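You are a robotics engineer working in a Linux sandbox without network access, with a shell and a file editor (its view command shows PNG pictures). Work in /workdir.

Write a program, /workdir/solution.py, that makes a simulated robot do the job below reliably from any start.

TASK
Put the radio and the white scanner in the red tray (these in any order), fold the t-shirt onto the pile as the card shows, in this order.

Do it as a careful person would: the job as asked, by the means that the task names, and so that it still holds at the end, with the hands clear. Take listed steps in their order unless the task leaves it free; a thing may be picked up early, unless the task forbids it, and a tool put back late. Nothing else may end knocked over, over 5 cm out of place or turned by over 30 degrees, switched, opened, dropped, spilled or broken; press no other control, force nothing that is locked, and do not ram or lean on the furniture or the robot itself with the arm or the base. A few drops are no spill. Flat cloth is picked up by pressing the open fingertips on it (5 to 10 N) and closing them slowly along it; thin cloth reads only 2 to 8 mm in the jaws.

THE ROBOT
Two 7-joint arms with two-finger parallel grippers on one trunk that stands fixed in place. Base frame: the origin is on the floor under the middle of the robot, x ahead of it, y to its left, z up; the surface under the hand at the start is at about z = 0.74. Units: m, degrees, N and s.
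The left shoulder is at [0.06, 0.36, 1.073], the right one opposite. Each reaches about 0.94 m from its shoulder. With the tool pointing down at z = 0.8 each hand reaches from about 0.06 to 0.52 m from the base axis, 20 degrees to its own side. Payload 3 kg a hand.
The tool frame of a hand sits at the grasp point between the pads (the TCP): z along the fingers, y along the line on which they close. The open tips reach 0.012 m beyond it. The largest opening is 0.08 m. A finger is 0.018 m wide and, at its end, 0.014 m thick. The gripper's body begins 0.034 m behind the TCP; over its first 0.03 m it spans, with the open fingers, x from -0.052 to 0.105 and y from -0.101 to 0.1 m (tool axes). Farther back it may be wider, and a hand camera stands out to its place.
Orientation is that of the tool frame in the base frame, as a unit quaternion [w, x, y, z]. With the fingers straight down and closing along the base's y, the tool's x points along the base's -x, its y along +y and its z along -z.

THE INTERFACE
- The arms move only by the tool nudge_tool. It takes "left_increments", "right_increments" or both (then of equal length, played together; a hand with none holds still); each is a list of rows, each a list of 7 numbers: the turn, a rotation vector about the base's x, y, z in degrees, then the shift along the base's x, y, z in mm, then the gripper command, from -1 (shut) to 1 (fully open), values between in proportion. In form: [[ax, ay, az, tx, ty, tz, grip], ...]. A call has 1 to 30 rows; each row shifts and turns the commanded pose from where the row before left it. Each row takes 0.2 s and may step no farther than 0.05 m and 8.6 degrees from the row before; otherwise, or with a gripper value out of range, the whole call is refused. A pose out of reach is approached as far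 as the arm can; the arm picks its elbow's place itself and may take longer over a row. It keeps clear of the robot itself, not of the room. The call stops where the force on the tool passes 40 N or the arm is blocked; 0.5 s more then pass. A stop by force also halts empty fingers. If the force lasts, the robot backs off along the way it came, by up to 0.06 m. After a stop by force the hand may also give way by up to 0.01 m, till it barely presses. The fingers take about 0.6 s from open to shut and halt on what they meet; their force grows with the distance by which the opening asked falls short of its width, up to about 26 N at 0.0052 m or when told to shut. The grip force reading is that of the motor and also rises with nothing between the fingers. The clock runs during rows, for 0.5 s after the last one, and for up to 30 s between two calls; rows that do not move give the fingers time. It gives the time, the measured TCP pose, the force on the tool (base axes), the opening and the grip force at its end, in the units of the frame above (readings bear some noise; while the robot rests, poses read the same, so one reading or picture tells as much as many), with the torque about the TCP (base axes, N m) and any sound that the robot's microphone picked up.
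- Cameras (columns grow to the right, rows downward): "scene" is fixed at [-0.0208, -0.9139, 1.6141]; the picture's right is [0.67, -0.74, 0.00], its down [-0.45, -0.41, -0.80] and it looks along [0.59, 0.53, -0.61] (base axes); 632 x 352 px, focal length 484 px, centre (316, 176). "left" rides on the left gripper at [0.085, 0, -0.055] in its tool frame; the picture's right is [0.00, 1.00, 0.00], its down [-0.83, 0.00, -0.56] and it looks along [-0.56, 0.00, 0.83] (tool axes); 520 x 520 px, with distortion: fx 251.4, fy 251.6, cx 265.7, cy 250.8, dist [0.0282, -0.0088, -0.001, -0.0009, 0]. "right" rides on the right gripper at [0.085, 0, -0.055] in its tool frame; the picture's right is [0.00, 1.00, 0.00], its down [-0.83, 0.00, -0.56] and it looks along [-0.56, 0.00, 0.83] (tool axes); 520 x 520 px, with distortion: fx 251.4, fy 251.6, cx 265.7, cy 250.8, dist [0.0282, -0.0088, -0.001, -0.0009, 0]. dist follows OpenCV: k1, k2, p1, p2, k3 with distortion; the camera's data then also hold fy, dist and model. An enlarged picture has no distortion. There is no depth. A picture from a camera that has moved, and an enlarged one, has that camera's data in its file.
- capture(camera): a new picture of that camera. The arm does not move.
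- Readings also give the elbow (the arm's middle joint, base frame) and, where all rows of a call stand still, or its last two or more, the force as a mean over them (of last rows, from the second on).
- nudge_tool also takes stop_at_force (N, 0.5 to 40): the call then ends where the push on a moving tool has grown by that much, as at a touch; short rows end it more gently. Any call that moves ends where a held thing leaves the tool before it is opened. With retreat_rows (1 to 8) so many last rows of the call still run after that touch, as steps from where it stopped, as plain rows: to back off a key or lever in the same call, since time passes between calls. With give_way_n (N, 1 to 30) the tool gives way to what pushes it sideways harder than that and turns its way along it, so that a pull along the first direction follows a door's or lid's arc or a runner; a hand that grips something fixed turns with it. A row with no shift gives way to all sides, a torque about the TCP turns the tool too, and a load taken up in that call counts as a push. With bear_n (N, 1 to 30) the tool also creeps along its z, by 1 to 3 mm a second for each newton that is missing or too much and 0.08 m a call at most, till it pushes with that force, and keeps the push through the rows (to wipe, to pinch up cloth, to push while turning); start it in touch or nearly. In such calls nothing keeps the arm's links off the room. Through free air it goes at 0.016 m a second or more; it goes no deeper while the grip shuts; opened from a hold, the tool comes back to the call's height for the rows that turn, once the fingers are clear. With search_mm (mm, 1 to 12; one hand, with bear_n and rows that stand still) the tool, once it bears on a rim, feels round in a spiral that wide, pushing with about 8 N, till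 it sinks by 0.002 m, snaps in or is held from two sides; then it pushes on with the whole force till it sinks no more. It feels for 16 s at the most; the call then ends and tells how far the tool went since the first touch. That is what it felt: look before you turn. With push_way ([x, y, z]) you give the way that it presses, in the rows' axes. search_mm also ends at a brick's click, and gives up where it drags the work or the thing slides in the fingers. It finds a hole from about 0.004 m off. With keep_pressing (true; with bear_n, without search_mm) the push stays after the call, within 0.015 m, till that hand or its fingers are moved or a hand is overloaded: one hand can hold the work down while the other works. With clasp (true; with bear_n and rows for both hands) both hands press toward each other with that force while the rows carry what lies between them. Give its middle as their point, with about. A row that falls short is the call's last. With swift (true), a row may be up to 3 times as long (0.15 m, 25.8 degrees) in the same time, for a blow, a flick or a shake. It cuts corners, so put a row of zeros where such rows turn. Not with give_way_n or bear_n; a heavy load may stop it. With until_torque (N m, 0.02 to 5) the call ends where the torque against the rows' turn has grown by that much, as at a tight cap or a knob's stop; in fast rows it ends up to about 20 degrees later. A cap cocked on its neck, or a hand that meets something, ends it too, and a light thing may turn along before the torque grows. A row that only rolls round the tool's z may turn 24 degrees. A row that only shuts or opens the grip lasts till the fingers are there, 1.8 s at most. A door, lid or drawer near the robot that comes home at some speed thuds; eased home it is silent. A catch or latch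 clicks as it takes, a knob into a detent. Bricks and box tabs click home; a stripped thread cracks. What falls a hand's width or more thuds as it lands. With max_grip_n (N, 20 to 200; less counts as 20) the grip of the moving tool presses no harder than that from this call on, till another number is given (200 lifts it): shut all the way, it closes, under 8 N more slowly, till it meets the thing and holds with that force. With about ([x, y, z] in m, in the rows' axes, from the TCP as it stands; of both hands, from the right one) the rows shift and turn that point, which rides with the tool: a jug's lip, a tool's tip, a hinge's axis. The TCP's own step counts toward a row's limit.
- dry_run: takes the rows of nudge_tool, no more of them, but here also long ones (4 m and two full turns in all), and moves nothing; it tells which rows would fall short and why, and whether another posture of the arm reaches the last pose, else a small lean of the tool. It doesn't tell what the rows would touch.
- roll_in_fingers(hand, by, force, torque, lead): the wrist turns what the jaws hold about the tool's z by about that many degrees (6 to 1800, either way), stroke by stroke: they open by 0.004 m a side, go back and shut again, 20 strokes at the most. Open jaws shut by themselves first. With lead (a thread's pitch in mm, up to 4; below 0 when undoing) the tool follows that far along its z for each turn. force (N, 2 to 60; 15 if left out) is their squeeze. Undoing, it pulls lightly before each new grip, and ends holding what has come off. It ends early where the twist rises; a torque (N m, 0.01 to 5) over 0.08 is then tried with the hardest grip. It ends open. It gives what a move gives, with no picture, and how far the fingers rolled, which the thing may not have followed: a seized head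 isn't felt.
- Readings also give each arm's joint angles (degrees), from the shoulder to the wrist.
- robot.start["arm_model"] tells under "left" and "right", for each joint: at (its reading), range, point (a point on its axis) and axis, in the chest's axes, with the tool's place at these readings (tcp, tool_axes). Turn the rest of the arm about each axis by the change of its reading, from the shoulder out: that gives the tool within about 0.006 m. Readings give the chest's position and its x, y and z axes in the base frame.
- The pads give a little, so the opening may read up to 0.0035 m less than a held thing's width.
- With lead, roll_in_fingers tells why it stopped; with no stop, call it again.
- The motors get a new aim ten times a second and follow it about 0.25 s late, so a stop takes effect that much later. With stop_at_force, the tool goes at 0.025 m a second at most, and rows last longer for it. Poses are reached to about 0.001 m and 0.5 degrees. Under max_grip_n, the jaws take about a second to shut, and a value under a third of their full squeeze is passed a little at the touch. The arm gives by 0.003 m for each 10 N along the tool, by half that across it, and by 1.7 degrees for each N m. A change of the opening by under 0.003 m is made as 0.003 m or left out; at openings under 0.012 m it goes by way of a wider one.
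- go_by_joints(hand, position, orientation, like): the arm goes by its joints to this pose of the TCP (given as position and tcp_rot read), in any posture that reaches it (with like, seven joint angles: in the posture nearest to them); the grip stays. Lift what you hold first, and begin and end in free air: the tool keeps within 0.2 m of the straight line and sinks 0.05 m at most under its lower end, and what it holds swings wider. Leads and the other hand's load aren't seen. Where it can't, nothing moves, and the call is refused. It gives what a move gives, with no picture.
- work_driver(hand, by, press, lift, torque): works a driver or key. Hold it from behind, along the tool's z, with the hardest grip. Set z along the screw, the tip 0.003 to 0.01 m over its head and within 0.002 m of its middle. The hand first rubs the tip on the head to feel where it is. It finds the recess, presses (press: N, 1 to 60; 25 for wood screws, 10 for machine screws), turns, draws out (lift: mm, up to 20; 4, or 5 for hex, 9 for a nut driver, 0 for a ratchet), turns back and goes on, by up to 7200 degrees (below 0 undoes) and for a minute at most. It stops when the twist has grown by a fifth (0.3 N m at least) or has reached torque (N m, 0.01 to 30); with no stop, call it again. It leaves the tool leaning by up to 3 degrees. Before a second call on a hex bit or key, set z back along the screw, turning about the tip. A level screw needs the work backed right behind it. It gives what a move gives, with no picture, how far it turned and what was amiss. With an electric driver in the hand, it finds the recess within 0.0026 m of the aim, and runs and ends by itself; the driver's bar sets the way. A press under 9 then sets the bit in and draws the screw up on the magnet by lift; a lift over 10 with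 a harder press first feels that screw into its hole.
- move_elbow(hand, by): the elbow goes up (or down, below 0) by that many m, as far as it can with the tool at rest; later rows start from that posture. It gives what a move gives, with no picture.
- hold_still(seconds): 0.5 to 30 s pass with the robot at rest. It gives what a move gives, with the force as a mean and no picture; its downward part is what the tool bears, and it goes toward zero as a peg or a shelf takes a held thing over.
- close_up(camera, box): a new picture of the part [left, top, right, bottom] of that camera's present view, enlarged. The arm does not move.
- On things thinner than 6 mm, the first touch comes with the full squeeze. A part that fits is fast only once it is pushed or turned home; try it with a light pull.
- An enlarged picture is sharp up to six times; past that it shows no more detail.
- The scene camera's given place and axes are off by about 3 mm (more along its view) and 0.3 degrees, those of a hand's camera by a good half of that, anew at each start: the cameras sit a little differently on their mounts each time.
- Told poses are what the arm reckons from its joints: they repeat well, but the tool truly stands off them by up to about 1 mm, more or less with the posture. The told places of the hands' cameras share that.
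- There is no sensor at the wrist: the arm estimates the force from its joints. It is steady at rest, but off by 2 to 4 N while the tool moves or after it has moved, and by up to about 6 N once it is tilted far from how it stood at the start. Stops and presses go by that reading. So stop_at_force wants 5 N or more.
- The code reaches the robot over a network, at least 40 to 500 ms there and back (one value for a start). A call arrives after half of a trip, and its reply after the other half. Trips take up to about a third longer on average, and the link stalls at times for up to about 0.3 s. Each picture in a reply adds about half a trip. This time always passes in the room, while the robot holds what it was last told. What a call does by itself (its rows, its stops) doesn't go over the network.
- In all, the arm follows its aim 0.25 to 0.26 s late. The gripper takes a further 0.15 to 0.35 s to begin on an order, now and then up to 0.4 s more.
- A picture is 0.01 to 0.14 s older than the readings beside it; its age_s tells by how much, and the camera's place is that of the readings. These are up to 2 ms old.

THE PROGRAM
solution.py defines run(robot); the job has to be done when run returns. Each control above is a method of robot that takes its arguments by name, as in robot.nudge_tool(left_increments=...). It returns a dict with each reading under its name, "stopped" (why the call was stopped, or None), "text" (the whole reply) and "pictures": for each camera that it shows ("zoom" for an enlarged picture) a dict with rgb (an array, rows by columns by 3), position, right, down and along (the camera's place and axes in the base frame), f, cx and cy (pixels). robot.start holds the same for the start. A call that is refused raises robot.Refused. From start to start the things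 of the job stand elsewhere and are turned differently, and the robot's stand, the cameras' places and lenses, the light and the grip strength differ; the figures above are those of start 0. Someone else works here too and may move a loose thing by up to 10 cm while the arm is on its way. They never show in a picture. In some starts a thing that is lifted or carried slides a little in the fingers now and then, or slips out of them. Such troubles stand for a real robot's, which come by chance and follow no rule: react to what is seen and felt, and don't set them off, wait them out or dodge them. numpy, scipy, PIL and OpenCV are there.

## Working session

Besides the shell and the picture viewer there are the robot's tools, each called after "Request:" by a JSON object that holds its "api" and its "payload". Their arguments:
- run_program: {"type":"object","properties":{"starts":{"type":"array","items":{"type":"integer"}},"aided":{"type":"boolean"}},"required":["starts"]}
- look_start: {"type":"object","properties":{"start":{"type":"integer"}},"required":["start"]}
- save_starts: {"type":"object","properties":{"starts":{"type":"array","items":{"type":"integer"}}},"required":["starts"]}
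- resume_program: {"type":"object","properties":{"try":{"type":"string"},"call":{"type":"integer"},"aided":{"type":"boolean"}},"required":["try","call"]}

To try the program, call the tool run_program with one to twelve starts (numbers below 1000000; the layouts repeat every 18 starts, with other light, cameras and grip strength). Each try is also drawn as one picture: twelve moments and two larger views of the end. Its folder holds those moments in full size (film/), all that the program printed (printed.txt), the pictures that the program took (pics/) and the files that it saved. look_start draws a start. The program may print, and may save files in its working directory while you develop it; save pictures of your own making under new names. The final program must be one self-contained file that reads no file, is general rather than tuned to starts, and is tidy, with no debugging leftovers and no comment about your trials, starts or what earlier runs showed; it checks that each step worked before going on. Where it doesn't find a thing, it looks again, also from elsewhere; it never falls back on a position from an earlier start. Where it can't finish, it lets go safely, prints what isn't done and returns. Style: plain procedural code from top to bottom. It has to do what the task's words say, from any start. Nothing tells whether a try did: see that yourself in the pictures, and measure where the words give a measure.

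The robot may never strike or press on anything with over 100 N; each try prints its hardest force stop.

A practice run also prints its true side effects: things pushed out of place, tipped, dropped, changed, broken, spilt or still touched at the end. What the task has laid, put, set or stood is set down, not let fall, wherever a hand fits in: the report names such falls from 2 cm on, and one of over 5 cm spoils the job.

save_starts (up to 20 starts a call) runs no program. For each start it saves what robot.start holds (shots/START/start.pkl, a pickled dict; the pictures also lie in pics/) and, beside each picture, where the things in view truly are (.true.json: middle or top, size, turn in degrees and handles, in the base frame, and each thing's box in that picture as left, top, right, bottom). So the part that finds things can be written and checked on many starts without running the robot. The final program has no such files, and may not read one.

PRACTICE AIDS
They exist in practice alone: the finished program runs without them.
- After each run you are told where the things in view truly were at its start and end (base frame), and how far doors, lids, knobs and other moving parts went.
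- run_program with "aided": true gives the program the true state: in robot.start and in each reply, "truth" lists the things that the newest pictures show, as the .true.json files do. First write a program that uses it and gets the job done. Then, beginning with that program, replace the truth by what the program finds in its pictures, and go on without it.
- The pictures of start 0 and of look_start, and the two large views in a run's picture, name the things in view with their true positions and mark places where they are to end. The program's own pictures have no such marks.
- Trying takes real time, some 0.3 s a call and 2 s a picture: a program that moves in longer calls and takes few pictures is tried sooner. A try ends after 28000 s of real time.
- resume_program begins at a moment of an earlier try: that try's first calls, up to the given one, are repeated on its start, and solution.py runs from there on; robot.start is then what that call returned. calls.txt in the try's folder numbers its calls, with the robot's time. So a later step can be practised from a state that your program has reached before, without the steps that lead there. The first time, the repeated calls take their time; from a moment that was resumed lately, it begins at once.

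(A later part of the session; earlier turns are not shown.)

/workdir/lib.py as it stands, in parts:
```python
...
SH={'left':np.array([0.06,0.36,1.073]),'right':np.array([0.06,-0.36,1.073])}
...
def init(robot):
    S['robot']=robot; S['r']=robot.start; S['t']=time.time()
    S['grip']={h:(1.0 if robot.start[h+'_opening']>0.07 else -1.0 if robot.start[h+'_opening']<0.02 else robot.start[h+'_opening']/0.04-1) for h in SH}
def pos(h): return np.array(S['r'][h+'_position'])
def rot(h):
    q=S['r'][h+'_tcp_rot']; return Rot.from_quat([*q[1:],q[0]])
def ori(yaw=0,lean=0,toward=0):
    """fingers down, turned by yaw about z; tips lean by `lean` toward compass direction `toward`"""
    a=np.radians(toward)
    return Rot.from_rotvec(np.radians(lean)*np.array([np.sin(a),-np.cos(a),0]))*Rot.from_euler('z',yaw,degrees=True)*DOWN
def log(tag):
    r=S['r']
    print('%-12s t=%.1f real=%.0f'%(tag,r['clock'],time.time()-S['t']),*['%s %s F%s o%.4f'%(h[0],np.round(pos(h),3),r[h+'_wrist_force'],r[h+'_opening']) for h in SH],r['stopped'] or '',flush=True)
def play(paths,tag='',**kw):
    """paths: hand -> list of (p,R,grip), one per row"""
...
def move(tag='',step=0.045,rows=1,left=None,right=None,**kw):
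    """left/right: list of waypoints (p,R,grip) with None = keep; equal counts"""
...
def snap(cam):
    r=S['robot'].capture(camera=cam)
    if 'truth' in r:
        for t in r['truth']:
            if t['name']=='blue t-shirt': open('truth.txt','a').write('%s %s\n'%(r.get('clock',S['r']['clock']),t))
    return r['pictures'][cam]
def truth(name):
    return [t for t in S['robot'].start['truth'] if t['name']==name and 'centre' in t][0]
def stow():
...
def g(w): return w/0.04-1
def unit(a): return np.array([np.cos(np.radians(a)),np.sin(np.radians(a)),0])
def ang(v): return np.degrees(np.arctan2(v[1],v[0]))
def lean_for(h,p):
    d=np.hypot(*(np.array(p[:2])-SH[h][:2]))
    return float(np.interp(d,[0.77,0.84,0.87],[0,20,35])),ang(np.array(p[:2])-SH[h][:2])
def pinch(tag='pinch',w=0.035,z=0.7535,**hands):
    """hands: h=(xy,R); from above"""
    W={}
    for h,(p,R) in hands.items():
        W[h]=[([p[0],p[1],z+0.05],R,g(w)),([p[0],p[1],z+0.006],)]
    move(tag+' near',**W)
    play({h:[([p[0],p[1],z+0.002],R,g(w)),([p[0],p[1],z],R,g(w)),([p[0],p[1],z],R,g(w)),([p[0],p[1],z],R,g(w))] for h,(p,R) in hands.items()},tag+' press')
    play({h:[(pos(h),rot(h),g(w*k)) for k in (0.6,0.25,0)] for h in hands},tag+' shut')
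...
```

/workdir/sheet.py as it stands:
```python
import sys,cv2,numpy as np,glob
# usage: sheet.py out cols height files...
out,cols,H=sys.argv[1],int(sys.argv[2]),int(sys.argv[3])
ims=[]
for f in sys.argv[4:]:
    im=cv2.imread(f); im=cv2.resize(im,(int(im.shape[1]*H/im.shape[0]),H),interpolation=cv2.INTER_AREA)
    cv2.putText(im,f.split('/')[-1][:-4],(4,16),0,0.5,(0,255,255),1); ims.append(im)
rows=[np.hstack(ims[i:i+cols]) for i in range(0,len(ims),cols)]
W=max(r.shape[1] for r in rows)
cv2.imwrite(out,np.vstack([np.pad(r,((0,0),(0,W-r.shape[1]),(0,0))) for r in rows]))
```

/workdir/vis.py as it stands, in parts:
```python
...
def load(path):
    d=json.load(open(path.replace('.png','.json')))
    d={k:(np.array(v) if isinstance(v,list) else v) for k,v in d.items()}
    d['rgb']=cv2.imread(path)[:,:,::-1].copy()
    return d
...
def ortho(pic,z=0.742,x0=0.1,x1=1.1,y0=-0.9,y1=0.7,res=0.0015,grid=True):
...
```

Request:
{"api": "run_program", "payload": {"starts": [0,18,36,54,72,90,108,126,144,162,180,198], "aided": true}}

```text
start 0: the program ran to its end; ended at 13 s after 7 calls; force stops 0; side effects: cs tee is still touched; picture: runs/006_start0/film.png
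truly, at the start (base frame, m): radio middle [0.536, 0.11, 0.753], turned 100.0 degrees; red tray top [0.52, 0.37, 0.744], turned -90.0 degrees; white scanner middle [0.646, 0.198, 0.751], turned 91.0 degrees; blue t-shirt middle [0.598, -0.207, 0.762], its own corners (two of the hem, then the upper outer ends) [[0.565, -0.283, 0.743], [0.381, -0.166, 0.742], [0.73, 0.066, 0.748], [0.513, -0.348, 0.741]], the middle of its top edge [0.802, -0.24, 0.742], 37% lying open; red tray middle [0.52, 0.37, 0.755], turned -90.0 degrees
truly, at the end (base frame, m): radio middle [0.536, 0.11, 0.753], turned 100.0 degrees; white scanner middle [0.646, 0.198, 0.751], turned 91.0 degrees; blue t-shirt middle [0.598, -0.204, 0.768], its own corners (two of the hem, then the upper outer ends) [[0.565, -0.283, 0.743], [0.382, -0.168, 0.747], [0.727, 0.063, 0.825], [0.513, -0.348, 0.741]], the middle of its top edge [0.802, -0.24, 0.742], 36% lying open; red tray middle [0.52, 0.37, 0.755], turned -90.0 degrees
park         t=3.4 real=2 l [0.73  0.028 0.9  ] F[-2.3, 2.1, 0.1] o0.0351 r [ 0.418 -0.166  0.9  ] F[-0.7, -0.9, 0.1] o0.0351 
pinch near   t=5.2 real=6 l [0.73  0.029 0.759] F[-2.2, 0.0, 0.5] o0.0351 r [ 0.419 -0.166  0.759] F[-1.0, 0.6, 0.7] o0.0351 
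pinch press  t=7.0 real=24 l [0.73  0.028 0.755] F[-3.6, 1.9, 2.5] o0.0351 r [ 0.419 -0.166  0.755] F[-2.5, 0.8, 4.6] o0.0351 
pinch shut   t=10.2 real=53 l [0.73  0.028 0.755] F[-3.3, 0.8, 3.1] o0.0026 r [ 0.419 -0.165  0.755] F[-0.4, 0.2, 5.4] o0.0000 
lift         t=11.8 real=71 l [0.729 0.028 0.854] F[-3.1, 0.9, 1.3] o0.0026 r [ 0.418 -0.166  0.854] F[-1.9, -1.1, 2.1] o0.0000 
RES 0.035 0.7535 in [3.1, 5.4] [0.0026, 0.0] [0.0026, 0.0] [25.8, 21.0]

start 18: the program ran to its end; ended at 17 s after 7 calls; force stops 0; side effects: cs tee is still touched; picture: runs/006_start18/film.png
truly, at the start (base frame, m): radio middle [0.536, 0.11, 0.753], turned 100.0 degrees; red tray top [0.52, 0.37, 0.744], turned -90.0 degrees; white scanner middle [0.646, 0.198, 0.751], turned 91.0 degrees; blue t-shirt middle [0.598, -0.207, 0.762], its own corners (two of the hem, then the upper outer ends) [[0.565, -0.283, 0.743], [0.381, -0.166, 0.742], [0.73, 0.066, 0.748], [0.513, -0.348, 0.741]], the middle of its top edge [0.802, -0.24, 0.742], 37% lying open; red tray middle [0.52, 0.37, 0.755], turned -90.0 degrees
truly, at the end (base frame, m): radio middle [0.536, 0.11, 0.753], turned 100.0 degrees; white scanner middle [0.646, 0.198, 0.751], turned 91.0 degrees; blue t-shirt middle [0.597, -0.203, 0.77], its own corners (two of the hem, then the upper outer ends) [[0.565, -0.283, 0.743], [0.395, -0.176, 0.838], [0.739, 0.066, 0.838], [0.513, -0.348, 0.741]], the middle of its top edge [0.802, -0.24, 0.742], 37% lying open; red tray middle [0.52, 0.37, 0.755], turned -90.0 degrees
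park         t=3.3 real=4 l [0.75  0.036 0.9  ] F[1.2, -1.2, 1.6] o0.0350 r [ 0.412 -0.184  0.9  ] F[-1.6, -0.2, 0.1] o0.0347 
pinch near   t=4.8 real=9 l [0.751 0.036 0.763] F[0.3, 0.4, 2.3] o0.0350 r [ 0.412 -0.184  0.76 ] F[-2.7, 0.3, 0.3] o0.0347 
pinch press  t=6.2 real=25 l [0.75  0.037 0.755] F[-0.8, 2.3, 8.0] o0.0350 r [ 0.413 -0.184  0.755] F[-3.6, -1.4, 6.0] o0.0343 
pinch shut   t=13.6 real=107 l [0.749 0.034 0.755] F[-3.9, -1.9, 7.7] o0.0063 r [ 0.413 -0.184  0.755] F[-2.0, 1.1, 6.0] o0.0020 
lift         t=16.1 real=127 l [0.749 0.037 0.849] F[0.4, -0.4, -0.7] o0.0030 r [ 0.413 -0.184  0.852] F[-1.8, 0.5, 0.3] o0.0020 
RES 0.035 0.7535 edge [7.7, 6.0] [0.0063, 0.002] [0.003, 0.002] [30.2, 11.0]

start 36: the program ran to its end; ended at 15 s after 7 calls; force stops 0; side effects: cs tee is still touched; picture: runs/006_start36/film.png
truly, at the start (base frame, m): radio middle [0.536, 0.11, 0.753], turned 100.0 degrees; red tray top [0.52, 0.37, 0.744], turned -90.0 degrees; white scanner middle [0.646, 0.198, 0.751], turned 91.0 degrees; blue t-shirt middle [0.598, -0.207, 0.762], its own corners (two of the hem, then the upper outer ends) [[0.565, -0.283, 0.743], [0.381, -0.166, 0.742], [0.73, 0.066, 0.748], [0.513, -0.348, 0.741]], the middle of its top edge [0.802, -0.24, 0.742], 37% lying open; red tray middle [0.52, 0.37, 0.755], turned -90.0 degrees
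truly, at the end (base frame, m): radio middle [0.536, 0.11, 0.753], turned 100.0 degrees; white scanner middle [0.646, 0.198, 0.751], turned 91.0 degrees; blue t-shirt middle [0.599, -0.204, 0.768], its own corners (two of the hem, then the upper outer ends) [[0.565, -0.283, 0.743], [0.382, -0.167, 0.747], [0.721, 0.065, 0.827], [0.513, -0.348, 0.741]], the middle of its top edge [0.802, -0.24, 0.742], 36% lying open; red tray middle [0.52, 0.37, 0.755], turned -90.0 degrees
park         t=3.0 real=2 l [0.73  0.029 0.9  ] F[1.4, 0.6, 0.6] o0.0350 r [ 0.418 -0.166  0.9  ] F[-0.3, 0.2, -0.5] o0.0350 
pinch near   t=4.5 real=5 l [0.73  0.027 0.76 ] F[1.8, -0.2, 1.4] o0.0350 r [ 0.419 -0.166  0.758] F[0.7, 1.2, 0.2] o0.0350 
pinch press  t=6.1 real=21 l [0.73  0.029 0.755] F[0.5, 1.6, 6.8] o0.0350 r [ 0.419 -0.166  0.754] F[-4.9, -3.5, 23.3] o0.0350 
pinch shut   t=13.1 real=91 l [0.731 0.028 0.755] F[1.7, 0.6, 7.6] o0.0027 r [ 0.42  -0.166  0.755] F[0.2, -0.2, 6.8] o0.0000 
lift         t=14.5 real=109 l [0.729 0.03  0.85 ] F[1.2, 1.8, 1.4] o0.0027 r [ 0.418 -0.166  0.851] F[0.3, 0.1, -1.0] o0.0000 
RES 0.035 0.752 in [7.6, 6.8] [0.0027, 0.0] [0.0027, 0.0] [28.1, 15.6]

start 54: the program ran to its end; ended at 9 s after 7 calls; force stops 0; side effects: cs tee is still touched; picture: runs/006_start54/film.png
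truly, at the start (base frame, m): radio middle [0.536, 0.109, 0.753], turned 100.0 degrees; red tray top [0.52, 0.37, 0.744], turned -90.0 degrees; white scanner middle [0.646, 0.198, 0.751], turned 91.0 degrees; blue t-shirt middle [0.598, -0.207, 0.762], its own corners (two of the hem, then the upper outer ends) [[0.565, -0.284, 0.743], [0.381, -0.167, 0.742], [0.73, 0.066, 0.748], [0.513, -0.348, 0.741]], the middle of its top edge [0.802, -0.241, 0.742], 37% lying open; red tray middle [0.52, 0.37, 0.755], turned -90.0 degrees
truly, at the end (base frame, m): red tray top [0.52, 0.37, 0.744], turned -90.0 degrees; white scanner middle [0.646, 0.198, 0.751], turned 91.0 degrees; blue t-shirt middle [0.598, -0.204, 0.771], its own corners (two of the hem, then the upper outer ends) [[0.565, -0.284, 0.743], [0.405, -0.181, 0.839], [0.751, 0.059, 0.836], [0.513, -0.348, 0.741]], the middle of its top edge [0.802, -0.241, 0.742], 37% lying open; red tray middle [0.52, 0.37, 0.755], turned -90.0 degrees
park         t=2.4 real=2 l [0.75  0.036 0.9  ] F[-1.7, -0.1, -0.9] o0.0351 r [ 0.412 -0.186  0.9  ] F[-1.0, -0.2, 0.7] o0.0351 
pinch near   t=3.8 real=7 l [0.751 0.036 0.759] F[0.6, -0.1, -0.2] o0.0351 r [ 0.412 -0.185  0.759] F[0.7, 0.1, 0.6] o0.0351 
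pinch press  t=5.3 real=21 l [0.75  0.036 0.754] F[-0.3, 0.7, 6.0] o0.0351 r [ 0.413 -0.184  0.755] F[-1.0, -2.1, 11.2] o0.0347 
pinch shut   t=7.4 real=46 l [0.75  0.034 0.755] F[0.1, 2.2, 0.3] o0.0082 r [ 0.414 -0.183  0.755] F[1.1, -0.2, 1.1] o0.0074 stopped in row 2 (right hand): the held thing left the tool; the commanded pose is now the measured one
lift         t=8.8 real=62 l [0.75  0.034 0.855] F[0.2, -0.1, -0.9] o0.0031 r [ 0.414 -0.184  0.855] F[0.7, 0.2, -1.1] o0.0020 
RES 0.035 0.752 edge [0.3, 1.1] [0.0082, 0.0074] [0.0031, 0.002] [20.9, 19.7]

start 72: the program ran to its end; ended at 18 s after 7 calls; force stops 0; side effects: cs tee is still touched; picture: runs/006_start72/film.png
truly, at the start (base frame, m): radio middle [0.536, 0.109, 0.753], turned 100.0 degrees; red tray top [0.52, 0.37, 0.744], turned -90.0 degrees; white scanner middle [0.646, 0.198, 0.751], turned 91.0 degrees; blue t-shirt middle [0.598, -0.207, 0.762], its own corners (two of the hem, then the upper outer ends) [[0.565, -0.284, 0.743], [0.381, -0.167, 0.742], [0.73, 0.066, 0.748], [0.513, -0.348, 0.741]], the middle of its top edge [0.802, -0.241, 0.742], 37% lying open; red tray middle [0.52, 0.37, 0.755], turned -90.0 degrees
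truly, at the end (base frame, m): radio middle [0.536, 0.109, 0.753], turned 100.0 degrees; white scanner middle [0.646, 0.198, 0.751], turned 91.0 degrees; blue t-shirt middle [0.596, -0.204, 0.771], its own corners (two of the hem, then the upper outer ends) [[0.565, -0.284, 0.743], [0.412, -0.191, 0.855], [0.71, 0.053, 0.835], [0.513, -0.348, 0.741]], the middle of its top edge [0.802, -0.241, 0.742], 36% lying open; red tray middle [0.52, 0.37, 0.755], turned -90.0 degrees
park         t=3.2 real=3 l [0.729 0.021 0.898] F[-0.7, 1.4, 1.1] o0.0500 r [ 0.425 -0.167  0.901] F[-0.9, -0.8, -0.3] o0.0500 
pinch near   t=5.5 real=15 l [0.731 0.021 0.762] F[0.9, 1.4, 1.7] o0.0500 r [ 0.426 -0.168  0.759] F[0.1, 2.0, -0.6] o0.0500 
pinch press  t=7.1 real=32 l [0.729 0.021 0.755] F[-1.3, 2.0, 5.7] o0.0500 r [ 0.427 -0.166  0.755] F[-2.1, 0.2, 4.3] o0.0500 
pinch shut   t=14.8 real=113 l [0.73  0.021 0.755] F[0.4, 2.2, 5.0] o0.0026 r [ 0.427 -0.166  0.755] F[-1.7, 0.6, 3.6] o0.0027 
lift         t=16.9 real=129 l [0.73  0.022 0.852] F[-1.3, 0.9, 0.5] o0.0026 r [ 0.426 -0.167  0.853] F[-0.8, -0.2, -1.2] o0.0027 
RES 0.05 0.7535 in [5.0, 3.6] [0.0026, 0.0027] [0.0026, 0.0027] [24.3, 5.0]

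start 90: the program ran to its end; ended at 11 s after 7 calls; force stops 0; side effects: cs tee is still touched; picture: runs/006_start90/film.png
truly, at the start (base frame, m): radio middle [0.536, 0.109, 0.753], turned 100.0 degrees; red tray top [0.52, 0.37, 0.744], turned -90.0 degrees; white scanner middle [0.646, 0.198, 0.751], turned 91.0 degrees; blue t-shirt middle [0.598, -0.207, 0.762], its own corners (two of the hem, then the upper outer ends) [[0.565, -0.284, 0.743], [0.381, -0.167, 0.742], [0.73, 0.066, 0.748], [0.513, -0.348, 0.741]], the middle of its top edge [0.802, -0.241, 0.742], 37% lying open; red tray middle [0.52, 0.37, 0.755], turned -90.0 degrees
truly, at the end (base frame, m): radio middle [0.536, 0.109, 0.753], turned 100.0 degrees; white scanner middle [0.646, 0.198, 0.751], turned 91.0 degrees; blue t-shirt middle [0.598, -0.201, 0.772], its own corners (two of the hem, then the upper outer ends) [[0.565, -0.284, 0.743], [0.403, -0.18, 0.84], [0.737, 0.062, 0.84], [0.513, -0.348, 0.741]], the middle of its top edge [0.802, -0.241, 0.742], 38% lying open; red tray middle [0.52, 0.37, 0.755], turned -90.0 degrees
park         t=3.2 real=2 l [0.746 0.032 0.901] F[-0.3, 0.0, -1.3] o0.0501 r [ 0.418 -0.18   0.9  ] F[0.9, 0.3, 0.2] o0.0501 
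pinch near   t=4.6 real=6 l [0.746 0.029 0.761] F[-0.2, -1.4, 0.5] o0.0501 r [ 0.418 -0.179  0.76 ] F[-0.2, 0.2, 0.9] o0.0501 
pinch press  t=6.0 real=20 l [0.745 0.032 0.755] F[1.1, -1.4, 5.4] o0.0501 r [ 0.418 -0.18   0.755] F[-0.4, -1.3, 4.8] o0.0498 
pinch shut   t=9.0 real=49 l [0.744 0.03  0.755] F[-1.7, -4.8, 6.0] o0.0033 r [ 0.419 -0.179  0.755] F[1.2, 0.6, 4.2] o0.0024 
lift         t=11.0 real=71 l [0.744 0.03  0.85 ] F[-0.5, -1.4, -2.2] o0.0033 r [ 0.418 -0.18   0.853] F[0.5, 0.0, 0.3] o0.0021 
RES 0.05 0.7535 edge [6.0, 4.2] [0.0033, 0.0024] [0.0033, 0.0021] [21.4, 21.0]

start 108: the program ran to its end; ended at 15 s after 7 calls; force stops 0; side effects: cs tee is still touched; picture: runs/006_start108/film.png
truly, at the start (base frame, m): radio middle [0.536, 0.109, 0.753], turned 100.0 degrees; red tray top [0.52, 0.37, 0.744], turned -90.0 degrees; white scanner middle [0.646, 0.198, 0.751], turned 91.0 degrees; blue t-shirt middle [0.598, -0.207, 0.762], its own corners (two of the hem, then the upper outer ends) [[0.565, -0.284, 0.743], [0.381, -0.167, 0.742], [0.73, 0.066, 0.748], [0.513, -0.348, 0.741]], the middle of its top edge [0.802, -0.241, 0.742], 37% lying open; red tray middle [0.52, 0.37, 0.755], turned -90.0 degrees
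truly, at the end (base frame, m): radio middle [0.536, 0.109, 0.753], turned 100.0 degrees; white scanner middle [0.646, 0.198, 0.751], turned 91.0 degrees; blue t-shirt middle [0.597, -0.204, 0.771], its own corners (two of the hem, then the upper outer ends) [[0.565, -0.284, 0.743], [0.405, -0.182, 0.846], [0.725, 0.051, 0.821], [0.513, -0.348, 0.741]], the middle of its top edge [0.802, -0.241, 0.742], 36% lying open; red tray middle [0.52, 0.37, 0.755], turned -90.0 degrees
park         t=3.0 real=3 l [0.729 0.021 0.899] F[1.3, -2.7, 1.1] o0.0499 r [ 0.426 -0.167  0.901] F[-0.7, 1.3, 0.1] o0.0499 
pinch near   t=4.6 real=6 l [0.73  0.02  0.757] F[1.6, -2.7, -1.0] o0.0499 r [ 0.426 -0.167  0.757] F[-0.8, 0.3, 0.4] o0.0499 
pinch press  t=6.0 real=22 l [0.731 0.021 0.755] F[-0.5, 0.8, 4.9] o0.0499 r [ 0.426 -0.167  0.755] F[-2.3, -0.4, 6.4] o0.0499 
pinch shut   t=13.5 real=100 l [0.731 0.021 0.755] F[1.1, -0.4, 2.5] o0.0028 r [ 0.426 -0.166  0.755] F[-1.7, 0.7, 6.6] o0.0030 
lift         t=14.9 real=118 l [0.73  0.021 0.852] F[1.4, -1.5, -1.6] o0.0028 r [ 0.426 -0.167  0.852] F[0.7, -0.2, -0.5] o0.0028 
RES 0.05 0.752 in [2.5, 6.6] [0.0028, 0.003] [0.0028, 0.0028] [30.5, 4.1]

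start 126: the program ran to its end; ended at 17 s after 7 calls; force stops 0; side effects: cs tee is still touched; picture: runs/006_start126/film.png
truly, at the start (base frame, m): radio middle [0.536, 0.11, 0.753], turned 100.0 degrees; red tray top [0.52, 0.37, 0.744], turned -90.0 degrees; white scanner middle [0.646, 0.198, 0.751], turned 91.0 degrees; blue t-shirt middle [0.598, -0.207, 0.762], its own corners (two of the hem, then the upper outer ends) [[0.565, -0.283, 0.743], [0.381, -0.166, 0.742], [0.73, 0.066, 0.748], [0.513, -0.348, 0.741]], the middle of its top edge [0.802, -0.24, 0.742], 37% lying open; red tray middle [0.52, 0.37, 0.755], turned -90.0 degrees
truly, at the end (base frame, m): radio middle [0.536, 0.11, 0.753], turned 100.0 degrees; red tray top [0.52, 0.37, 0.744], turned -90.0 degrees; white scanner middle [0.646, 0.198, 0.751], turned 91.0 degrees; blue t-shirt middle [0.596, -0.201, 0.772], its own corners (two of the hem, then the upper outer ends) [[0.565, -0.283, 0.743], [0.396, -0.173, 0.845], [0.731, 0.062, 0.847], [0.513, -0.348, 0.741]], the middle of its top edge [0.802, -0.24, 0.742], 37% lying open; red tray middle [0.52, 0.37, 0.755], turned -90.0 degrees
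park         t=2.9 real=3 l [0.744 0.03  0.901] F[1.6, -0.8, -0.5] o0.0501 r [ 0.418 -0.179  0.9  ] F[0.0, 1.0, 0.3] o0.0501 
pinch near   t=4.7 real=10 l [0.746 0.031 0.757] F[1.5, -0.7, -2.0] o0.0501 r [ 0.418 -0.179  0.758] F[-1.1, 0.9, -0.5] o0.0501 
pinch press  t=6.4 real=30 l [0.746 0.03  0.755] F[-0.1, -1.9, 1.9] o0.0501 r [ 0.418 -0.178  0.755] F[-1.8, -0.9, 7.4] o0.0495 
pinch shut   t=13.9 real=112 l [0.745 0.028 0.755] F[-0.7, -2.9, 2.7] o0.0036 r [ 0.419 -0.177  0.755] F[1.8, 2.8, 6.9] o0.0036 
lift         t=15.6 real=126 l [0.745 0.03  0.852] F[1.0, -1.2, -0.8] o0.0036 r [ 0.418 -0.178  0.852] F[0.3, 0.0, -0.2] o0.0033 
RES 0.05 0.752 edge [2.7, 6.9] [0.0036, 0.0036] [0.0036, 0.0033] [12.9, 11.6]

start 144: the program ran to its end; ended at 12 s after 7 calls; force stops 0; side effects: cs tee is still touched; picture: runs/006_start144/film.png
truly, at the start (base frame, m): radio middle [0.536, 0.109, 0.753], turned 100.0 degrees; red tray top [0.52, 0.37, 0.744], turned -90.0 degrees; white scanner middle [0.646, 0.198, 0.751], turned 91.0 degrees; blue t-shirt middle [0.598, -0.207, 0.762], its own corners (two of the hem, then the upper outer ends) [[0.565, -0.284, 0.743], [0.381, -0.167, 0.742], [0.73, 0.066, 0.748], [0.513, -0.348, 0.741]], the middle of its top edge [0.802, -0.241, 0.742], 37% lying open; red tray middle [0.52, 0.37, 0.755], turned -90.0 degrees
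truly, at the end (base frame, m): radio middle [0.536, 0.109, 0.753], turned 100.0 degrees; white scanner middle [0.646, 0.198, 0.751], turned 91.0 degrees; blue t-shirt middle [0.598, -0.203, 0.772], its own corners (two of the hem, then the upper outer ends) [[0.565, -0.284, 0.743], [0.416, -0.187, 0.847], [0.722, 0.061, 0.828], [0.513, -0.348, 0.741]], the middle of its top edge [0.802, -0.241, 0.742], 36% lying open; red tray middle [0.52, 0.37, 0.755], turned -90.0 degrees
park         t=3.0 real=3 l [0.73  0.014 0.9  ] F[-0.5, 0.4, 0.6] o0.0660 r [ 0.433 -0.167  0.9  ] F[0.7, 2.1, 1.5] o0.0660 
pinch near   t=5.2 real=15 l [0.73  0.013 0.759] F[-2.0, -0.2, 0.9] o0.0630 r [ 0.433 -0.167  0.759] F[1.0, -0.1, 3.4] o0.0630 
pinch press  t=7.0 real=36 l [0.73  0.013 0.755] F[-1.3, -0.8, 5.2] o0.0639 r [ 0.434 -0.167  0.755] F[0.5, 3.2, 5.4] o0.0650 
pinch shut   t=10.6 real=79 l [0.73  0.013 0.755] F[-0.5, 0.2, 4.8] o0.0030 r [ 0.434 -0.167  0.755] F[-1.3, 2.1, 5.8] o0.0022 
lift         t=11.8 real=94 l [0.73  0.014 0.853] F[-1.2, 0.5, 1.2] o0.0030 r [ 0.434 -0.168  0.853] F[0.2, 0.3, 1.2] o0.0022 
RES 0.065 0.7535 in [4.8, 5.8] [0.003, 0.0022] [0.003, 0.0022] [34.2, 32.5]

start 162: the program ran to its end; ended at 11 s after 7 calls; force stops 0; side effects: cs tee is still touched; picture: runs/006_start162/film.png
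truly, at the start (base frame, m): radio middle [0.536, 0.11, 0.753], turned 100.0 degrees; red tray top [0.52, 0.37, 0.744], turned -90.0 degrees; white scanner middle [0.646, 0.198, 0.751], turned 91.0 degrees; blue t-shirt middle [0.598, -0.207, 0.762], its own corners (two of the hem, then the upper outer ends) [[0.565, -0.283, 0.743], [0.381, -0.166, 0.742], [0.73, 0.066, 0.748], [0.513, -0.348, 0.741]], the middle of its top edge [0.802, -0.24, 0.742], 37% lying open; red tray middle [0.52, 0.37, 0.755], turned -90.0 degrees
truly, at the end (base frame, m): radio middle [0.536, 0.11, 0.753], turned 100.0 degrees; red tray top [0.52, 0.37, 0.744], turned -90.0 degrees; white scanner middle [0.646, 0.198, 0.751], turned 91.0 degrees; blue t-shirt middle [0.599, -0.201, 0.773], its own corners (two of the hem, then the upper outer ends) [[0.565, -0.283, 0.743], [0.405, -0.174, 0.846], [0.734, 0.052, 0.846], [0.513, -0.348, 0.741]], the middle of its top edge [0.802, -0.24, 0.742], 38% lying open; red tray middle [0.52, 0.37, 0.755], turned -90.0 degrees
park         t=2.6 real=2 l [0.74  0.023 0.9  ] F[0.3, 0.1, 1.6] o0.0650 r [ 0.423 -0.173  0.9  ] F[-1.3, 0.0, 0.1] o0.0646 
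pinch near   t=4.0 real=6 l [0.742 0.025 0.762] F[-1.1, 1.4, 1.8] o0.0650 r [ 0.423 -0.174  0.76 ] F[-1.1, -0.3, -0.4] o0.0646 
pinch press  t=5.3 real=21 l [0.74  0.025 0.754] F[-2.1, 2.8, 7.4] o0.0650 r [ 0.424 -0.173  0.756] F[-3.9, -3.9, 10.2] o0.0638 
pinch shut   t=9.2 real=61 l [0.738 0.023 0.755] F[-1.7, -0.8, 4.8] o0.0036 r [ 0.424 -0.172  0.755] F[1.1, -0.8, 6.0] o0.0027 
lift         t=10.5 real=79 l [0.739 0.025 0.851] F[0.7, 0.8, -0.1] o0.0036 r [ 0.423 -0.173  0.852] F[-0.3, 0.4, -0.8] o0.0027 
RES 0.065 0.7535 edge [4.8, 6.0] [0.0036, 0.0027] [0.0036, 0.0027] [22.2, 22.1]

start 180: the program ran to its end; ended at 14 s after 7 calls; force stops 0; side effects: cs tee is still touched; picture: runs/006_start180/film.png
truly, at the start (base frame, m): radio middle [0.536, 0.11, 0.753], turned 100.0 degrees; red tray top [0.52, 0.37, 0.744], turned -90.0 degrees; white scanner middle [0.646, 0.198, 0.751], turned 91.0 degrees; blue t-shirt middle [0.598, -0.207, 0.762], its own corners (two of the hem, then the upper outer ends) [[0.565, -0.283, 0.743], [0.381, -0.166, 0.742], [0.73, 0.066, 0.748], [0.513, -0.348, 0.741]], the middle of its top edge [0.802, -0.24, 0.742], 37% lying open; red tray middle [0.52, 0.37, 0.755], turned -90.0 degrees
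truly, at the end (base frame, m): radio middle [0.536, 0.11, 0.753], turned 100.0 degrees; white scanner middle [0.646, 0.198, 0.751], turned 91.0 degrees; blue t-shirt middle [0.599, -0.204, 0.772], its own corners (two of the hem, then the upper outer ends) [[0.565, -0.283, 0.743], [0.414, -0.194, 0.839], [0.716, 0.057, 0.826], [0.513, -0.348, 0.741]], the middle of its top edge [0.802, -0.24, 0.742], 36% lying open; red tray middle [0.52, 0.37, 0.755], turned -90.0 degrees
park         t=3.8 real=3 l [0.731 0.014 0.901] F[1.4, 0.1, -1.5] o0.0660 r [ 0.433 -0.166  0.9  ] F[-1.2, -0.8, -0.1] o0.0660 
pinch near   t=6.7 real=19 l [0.729 0.012 0.757] F[1.6, 0.8, -1.0] o0.0660 r [ 0.433 -0.166  0.758] F[0.4, 2.3, -1.3] o0.0641 
pinch press  t=8.8 real=39 l [0.73  0.014 0.755] F[0.5, -0.4, 4.2] o0.0636 r [ 0.434 -0.166  0.755] F[-0.7, 0.9, 3.3] o0.0641 
pinch shut   t=12.7 real=86 l [0.73  0.014 0.755] F[2.1, -1.4, 2.8] o0.0029 r [ 0.435 -0.166  0.755] F[0.6, -2.3, 7.4] o0.0022 
lift         t=14.0 real=104 l [0.73  0.013 0.853] F[1.9, -1.0, -0.7] o0.0029 r [ 0.433 -0.165  0.852] F[-0.5, 1.2, -1.8] o0.0022 
RES 0.065 0.752 in [2.8, 7.4] [0.0029, 0.0022] [0.0029, 0.0022] [40.8, 40.9]

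start 198: the program ran to its end; ended at 11 s after 7 calls; force stops 0; side effects: cs tee is still touched; picture: runs/006_start198/film.png
truly, at the start (base frame, m): radio middle [0.536, 0.109, 0.753], turned 100.0 degrees; red tray top [0.52, 0.37, 0.744], turned -90.0 degrees; white scanner middle [0.646, 0.198, 0.751], turned 91.0 degrees; blue t-shirt middle [0.598, -0.207, 0.762], its own corners (two of the hem, then the upper outer ends) [[0.565, -0.284, 0.743], [0.381, -0.167, 0.742], [0.73, 0.066, 0.748], [0.513, -0.348, 0.741]], the middle of its top edge [0.802, -0.241, 0.742], 37% lying open; red tray middle [0.52, 0.37, 0.755], turned -90.0 degrees
truly, at the end (base frame, m): radio middle [0.536, 0.109, 0.753], turned 100.0 degrees; white scanner middle [0.646, 0.198, 0.751], turned 91.0 degrees; blue t-shirt middle [0.597, -0.201, 0.773], its own corners (two of the hem, then the upper outer ends) [[0.565, -0.284, 0.743], [0.408, -0.174, 0.85], [0.741, 0.054, 0.846], [0.513, -0.348, 0.741]], the middle of its top edge [0.802, -0.241, 0.742], 38% lying open; red tray middle [0.52, 0.37, 0.755], turned -90.0 degrees
park         t=3.0 real=2 l [0.74  0.025 0.9  ] F[-2.6, -2.1, 0.0] o0.0639 r [ 0.423 -0.175  0.9  ] F[2.9, -0.3, 0.9] o0.0651 
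pinch near   t=5.1 real=15 l [0.741 0.024 0.758] F[-1.9, -1.5, 0.9] o0.0639 r [ 0.423 -0.174  0.758] F[0.4, -0.6, 0.6] o0.0651 
pinch press  t=6.5 real=31 l [0.74  0.024 0.754] F[-2.1, -0.1, 3.4] o0.0639 r [ 0.424 -0.174  0.756] F[0.0, -1.7, 9.3] o0.0648 
pinch shut   t=9.8 real=72 l [0.74  0.022 0.754] F[-3.0, -4.0, 3.6] o0.0033 r [ 0.424 -0.172  0.755] F[2.4, 1.5, 4.4] o0.0030 
lift         t=10.9 real=87 l [0.74  0.024 0.851] F[-0.8, -0.8, -1.1] o0.0033 r [ 0.423 -0.174  0.851] F[1.3, -0.2, -0.4] o0.0030 
RES 0.065 0.752 edge [3.6, 4.4] [0.0033, 0.003] [0.0033, 0.003] [38.0, 38.1]
```

```bash
cd /workdir; for k in 0 18 36 54 72 90 108 126 144 162 180 198; do tail -2 runs/006_start$k/printed.txt | cut -c1-150; done;  python3 sheet.py tmp/a.png 8 230 $(for k in 0 18 36 54 72 90 108 126 144 162 180 198; do ls runs/006_start$k/pics/*.png | tail -n 2; done)
```

```text
lift         t=11.8 real=71 l [0.729 0.028 0.854] F[-3.1, 0.9, 1.3] o0.0026 r [ 0.418 -0.166  0.854] F[-1.9, -1.1, 2.1] o0.0000 
RES 0.035 0.7535 in [3.1, 5.4] [0.0026, 0.0] [0.0026, 0.0] [25.8, 21.0]
lift         t=16.1 real=127 l [0.749 0.037 0.849] F[0.4, -0.4, -0.7] o0.0030 r [ 0.413 -0.184  0.852] F[-1.8, 0.5, 0.3] o0.0020 
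RES 0.035 0.7535 edge [7.7, 6.0] [0.0063, 0.002] [0.003, 0.002] [30.2, 11.0]
lift         t=14.5 real=109 l [0.729 0.03  0.85 ] F[1.2, 1.8, 1.4] o0.0027 r [ 0.418 -0.166  0.851] F[0.3, 0.1, -1.0] o0.0000 
RES 0.035 0.752 in [7.6, 6.8] [0.0027, 0.0] [0.0027, 0.0] [28.1, 15.6]
lift         t=8.8 real=62 l [0.75  0.034 0.855] F[0.2, -0.1, -0.9] o0.0031 r [ 0.414 -0.184  0.855] F[0.7, 0.2, -1.1] o0.0020 
RES 0.035 0.752 edge [0.3, 1.1] [0.0082, 0.0074] [0.0031, 0.002] [20.9, 19.7]
lift         t=16.9 real=129 l [0.73  0.022 0.852] F[-1.3, 0.9, 0.5] o0.0026 r [ 0.426 -0.167  0.853] F[-0.8, -0.2, -1.2] o0.0027 
RES 0.05 0.7535 in [5.0, 3.6] [0.0026, 0.0027] [0.0026, 0.0027] [24.3, 5.0]
lift         t=11.0 real=71 l [0.744 0.03  0.85 ] F[-0.5, -1.4, -2.2] o0.0033 r [ 0.418 -0.18   0.853] F[0.5, 0.0, 0.3] o0.0021 
RES 0.05 0.7535 edge [6.0, 4.2] [0.0033, 0.0024] [0.0033, 0.0021] [21.4, 21.0]
lift         t=14.9 real=118 l [0.73  0.021 0.852] F[1.4, -1.5, -1.6] o0.0028 r [ 0.426 -0.167  0.852] F[0.7, -0.2, -0.5] o0.0028 
RES 0.05 0.752 in [2.5, 6.6] [0.0028, 0.003] [0.0028, 0.0028] [30.5, 4.1]
lift         t=15.6 real=126 l [0.745 0.03  0.852] F[1.0, -1.2, -0.8] o0.0036 r [ 0.418 -0.178  0.852] F[0.3, 0.0, -0.2] o0.0033 
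RES 0.05 0.752 edge [2.7, 6.9] [0.0036, 0.0036] [0.0036, 0.0033] [12.9, 11.6]
lift         t=11.8 real=94 l [0.73  0.014 0.853] F[-1.2, 0.5, 1.2] o0.0030 r [ 0.434 -0.168  0.853] F[0.2, 0.3, 1.2] o0.0022 
RES 0.065 0.7535 in [4.8, 5.8] [0.003, 0.0022] [0.003, 0.0022] [34.2, 32.5]
lift         t=10.5 real=79 l [0.739 0.025 0.851] F[0.7, 0.8, -0.1] o0.0036 r [ 0.423 -0.173  0.852] F[-0.3, 0.4, -0.8] o0.0027 
RES 0.065 0.7535 edge [4.8, 6.0] [0.0036, 0.0027] [0.0036, 0.0027] [22.2, 22.1]
lift         t=14.0 real=104 l [0.73  0.013 0.853] F[1.9, -1.0, -0.7] o0.0029 r [ 0.433 -0.165  0.852] F[-0.5, 1.2, -1.8] o0.0022 
RES 0.065 0.752 in [2.8, 7.4] [0.0029, 0.0022] [0.0029, 0.0022] [40.8, 40.9]
lift         t=10.9 real=87 l [0.74  0.024 0.851] F[-0.8, -0.8, -1.1] o0.0033 r [ 0.423 -0.174  0.851] F[1.3, -0.2, -0.4] o0.0030 
RES 0.065 0.752 edge [3.6, 4.4] [0.0033, 0.003] [0.0033, 0.003] [38.0, 38.1]
```

View /workdir/tmp/a.png

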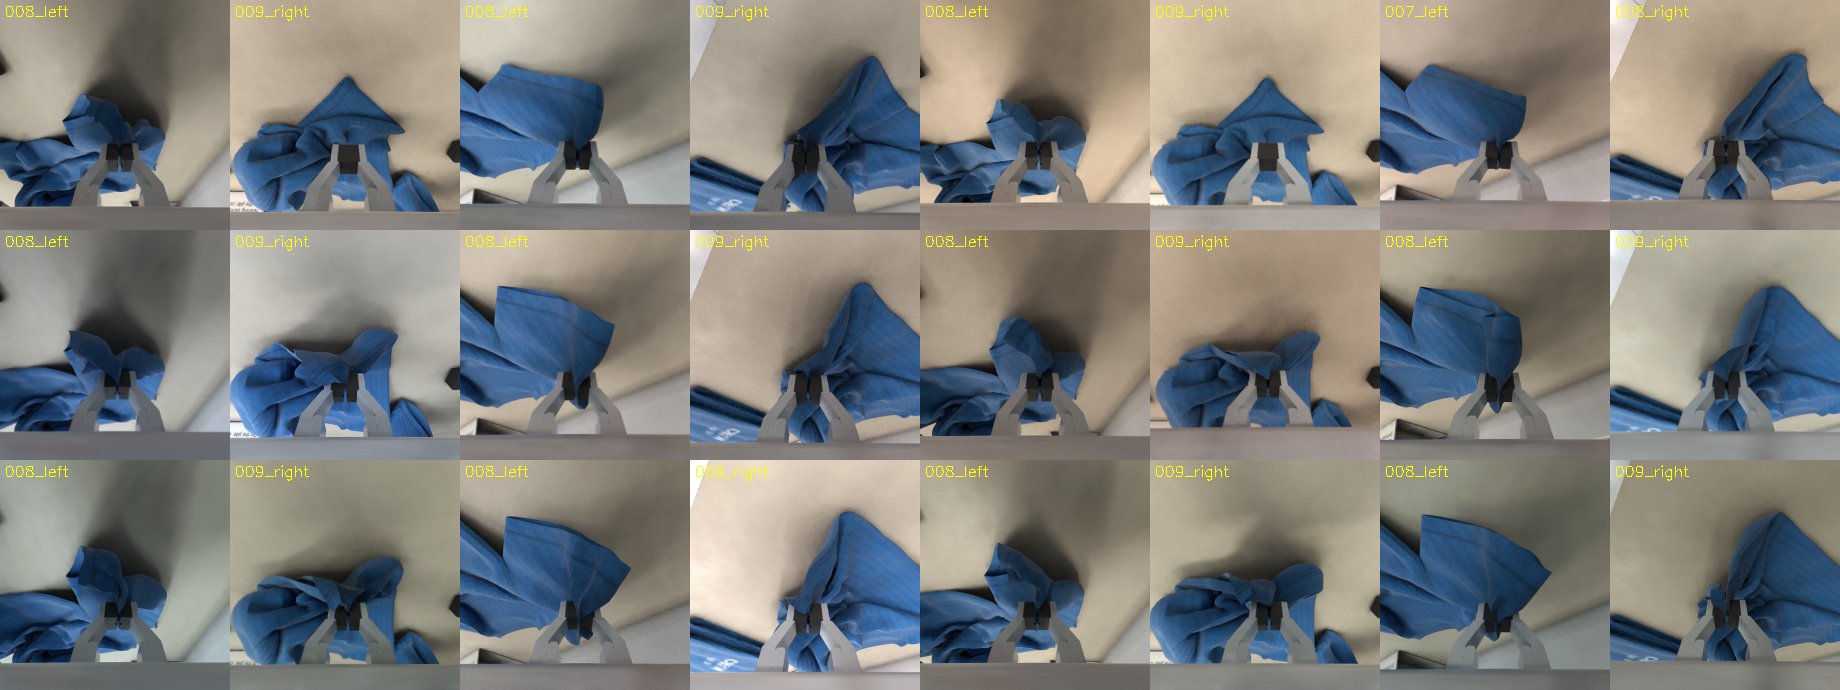

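```bash
cd /workdir
python3 - <<'EOF'
s=open('lib.py').read()
s=s.replace("r['stopped'] or '',flush=True)","r['stopped'] or '',file=open('log.txt','a'))")
s=s[:s.index('def pinch(')]+'''def note(*a): print(*a,file=open('log.txt','a'))
def pinch(tag='pinch',w=0.05,z=0.7535,**hands):
    """hands: h=(xy,R); from above"""
    W={}
    for h,(p,R) in hands.items():
        W[h]=[([p[0],p[1],z+0.05],R,g(w)),([p[0],p[1],z+0.007],)]
    move(tag+' near',**W)
    play({h:[([p[0],p[1],z+0.002],R,g(w)),([p[0],p[1],z],R,g(w)),([p[0],p[1],z],R,g(w))] for h,(p,R) in hands.items()},tag+' press')
    for k in range(3):
        r=play({h:[(pos(h)+[0,0,1e-4*(i%2)],rot(h),g(w*k)) for i,k in enumerate((0.75,0.5,0.25,0.0,0) if k==0 else (0,))]+[(pos(h),rot(h),-1)] for h in hands},tag+' shut')
        if not r['stopped']: break
def survey(h,x=0.5,y=-0.1,z=1.28,other=None):
    W={h:([x,y,z],ori(0,15,180),1)}
    if other: W['left' if h=='right' else 'right']=other
    move('survey',**W)
    return snap(h)
def release(w=0.03,up=0.08,**hands):
    move('open',**{h:(None,None,g(w)) for h in hands})
    move('up',**{h:[(pos(h)+np.array(d),),(pos(h)+np.array(d)+[0,0,up],)] for h,d in hands.items()},step=0.03)
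'''
open('lib.py','w').write(s)
EOF
cat > exp.py <<'EOF'
import os, itertools
def run(robot):
    init(robot)
    k=(int(os.getcwd().split('start')[-1])//18)%12
    kind,lag,dspan=list(itertools.product(('in','cuff'),(0.0,0.07,0.14),(0.0,-0.03)))[k]
    note(kind,lag,dspan)
    stow()
    sh=truth('blue t-shirt'); tray=truth('red tray')['centre']
    xe=tray[0]-0.245; dy=tray[1]-0.37
    H=np.array(sh['own_corners'][1]); T=np.array(sh['own_corners'][2])
    a=ang(T-H)-33.6
    if kind=='in': pT=T+0.045*unit(a-41)+0.016*unit(a-131); uT,vT=0.15,0.29
    else: pT=T+0.017*unit(a-41)+0.025*unit(a-131); uT,vT=0.174,0.307
    pH=H+0.03*unit(a+45)+0.017*unit(a-45); uH,vH=0.65,0.223
    l,t=lean_for('right',pT)
    RT=ori(a+45,l,a+45)
    move('park',left=([0.45,0.42,1.0],ori(0),g(0.05)),right=([pT[0]-0.05,pT[1]-0.05,0.95],RT,g(0.05)))
    pinch(right=(pT,RT))
    RH=ori(min(a+45,ang(pH-SH['left'])+100))
    move('carryT',right=[(pos('right')+[0,0,0.08],),([T[0]-0.08,T[1]-0.47,1.02],ori(-60))],left=[(None,),([0.4,0.1,0.92],RH)])
    pinch(left=(pH,RH))
    yH=0.26+dy-0.03; yT=yH-(uH-uT)-dspan; dv=vT-vH
    xn=max(0.365,xe+0.07); xc=xn+0.24; xf=xc+0.14
    x0=xn-0.09; sk=lag*0.5
    R=ori(-90)
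    move('lift',left=[(pos('left')+[0,0.02,0.1],),([xe+0.12,yH-0.12,1.1],ori(-45)),([x0-lag/2,yH-sk,1.38],R),([x0-lag/2,yH-sk,1.28],)],
         right=[(pos('right')+[0,0,0.03],),([xe+0.25,yT-0.05,1.25],),([x0+lag/2,yT-sk*0.5,1.38+dv],R),([x0+lag/2,yT-sk*0.5,1.28+dv],)])
    RL=ori(-90,30,0)
    xH=xc+vH-0.022; xT=xc+vT-0.035
    move('lay',left=[([xH-0.22-lag,yH-sk*0.5,1.0],),([xH-0.04-lag,yH-sk*0.3,0.85],RL),([xH,yH,0.82],)],
         right=[([xT-0.26,yT-sk*0.25,1.05],),([xT-0.03,yT,0.87],RL),([xT,yT,0.85],)],step=0.035)
    snap('scene')
    rH=vH-0.14; rT=vT-0.14
    pl=[];pr=[]
    for th in (80,110,140,165):
        c,s=np.cos(np.radians(th)),np.sin(np.radians(th))
        Rk=ori(-90,(110-th)*0.3,0)
        pl.append(([xf+(rH-0.005)*c,yH,0.757+0.85*rH*s],Rk)); pr.append(([xf+(rT-0.005)*c,yT,0.757+0.7*rT*s-(0.012 if th>160 else 0)],Rk))
    move('fold',left=pl,right=pr,step=0.03)
    snap('scene')
    release(left=[-0.015,0,0.005],right=[-0.015,0,0.005])
    survey('right',x=0.58,y=-0.1+dy,other=([0.45,0.45,1.1],ori(0),1))
    snap('scene')
EOF
cat lib.py exp.py > solution.py
cat > osheet.py <<'EOF'
import sys,glob
from vis import *
# usage: osheet.py out cols res x0 x1 y0 y1 z files...
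out=sys.argv[1]; cols=int(sys.argv[2]); res,x0,x1,y0,y1,z=map(float,sys.argv[3:9])
ims=[]
for f in sys.argv[9:]:
    im=ortho(load(f),z=z,x0=x0,x1=x1,y0=y0,y1=y1,res=res)
    cv2.putText(im,f.split('/')[1]+' '+f.split('/')[-1][:-4],(30,im.shape[0]-6),0,0.5,(0,0,0),2); ims.append(im)
rows=[np.hstack(ims[i:i+cols]) for i in range(0,len(ims),cols)]
W=max(r.shape[1] for r in rows)
cv2.imwrite(out,np.vstack([np.pad(r,((0,0),(0,W-r.shape[1]),(0,0))) for r in rows]))
EOF
```

```text
(no output)
```

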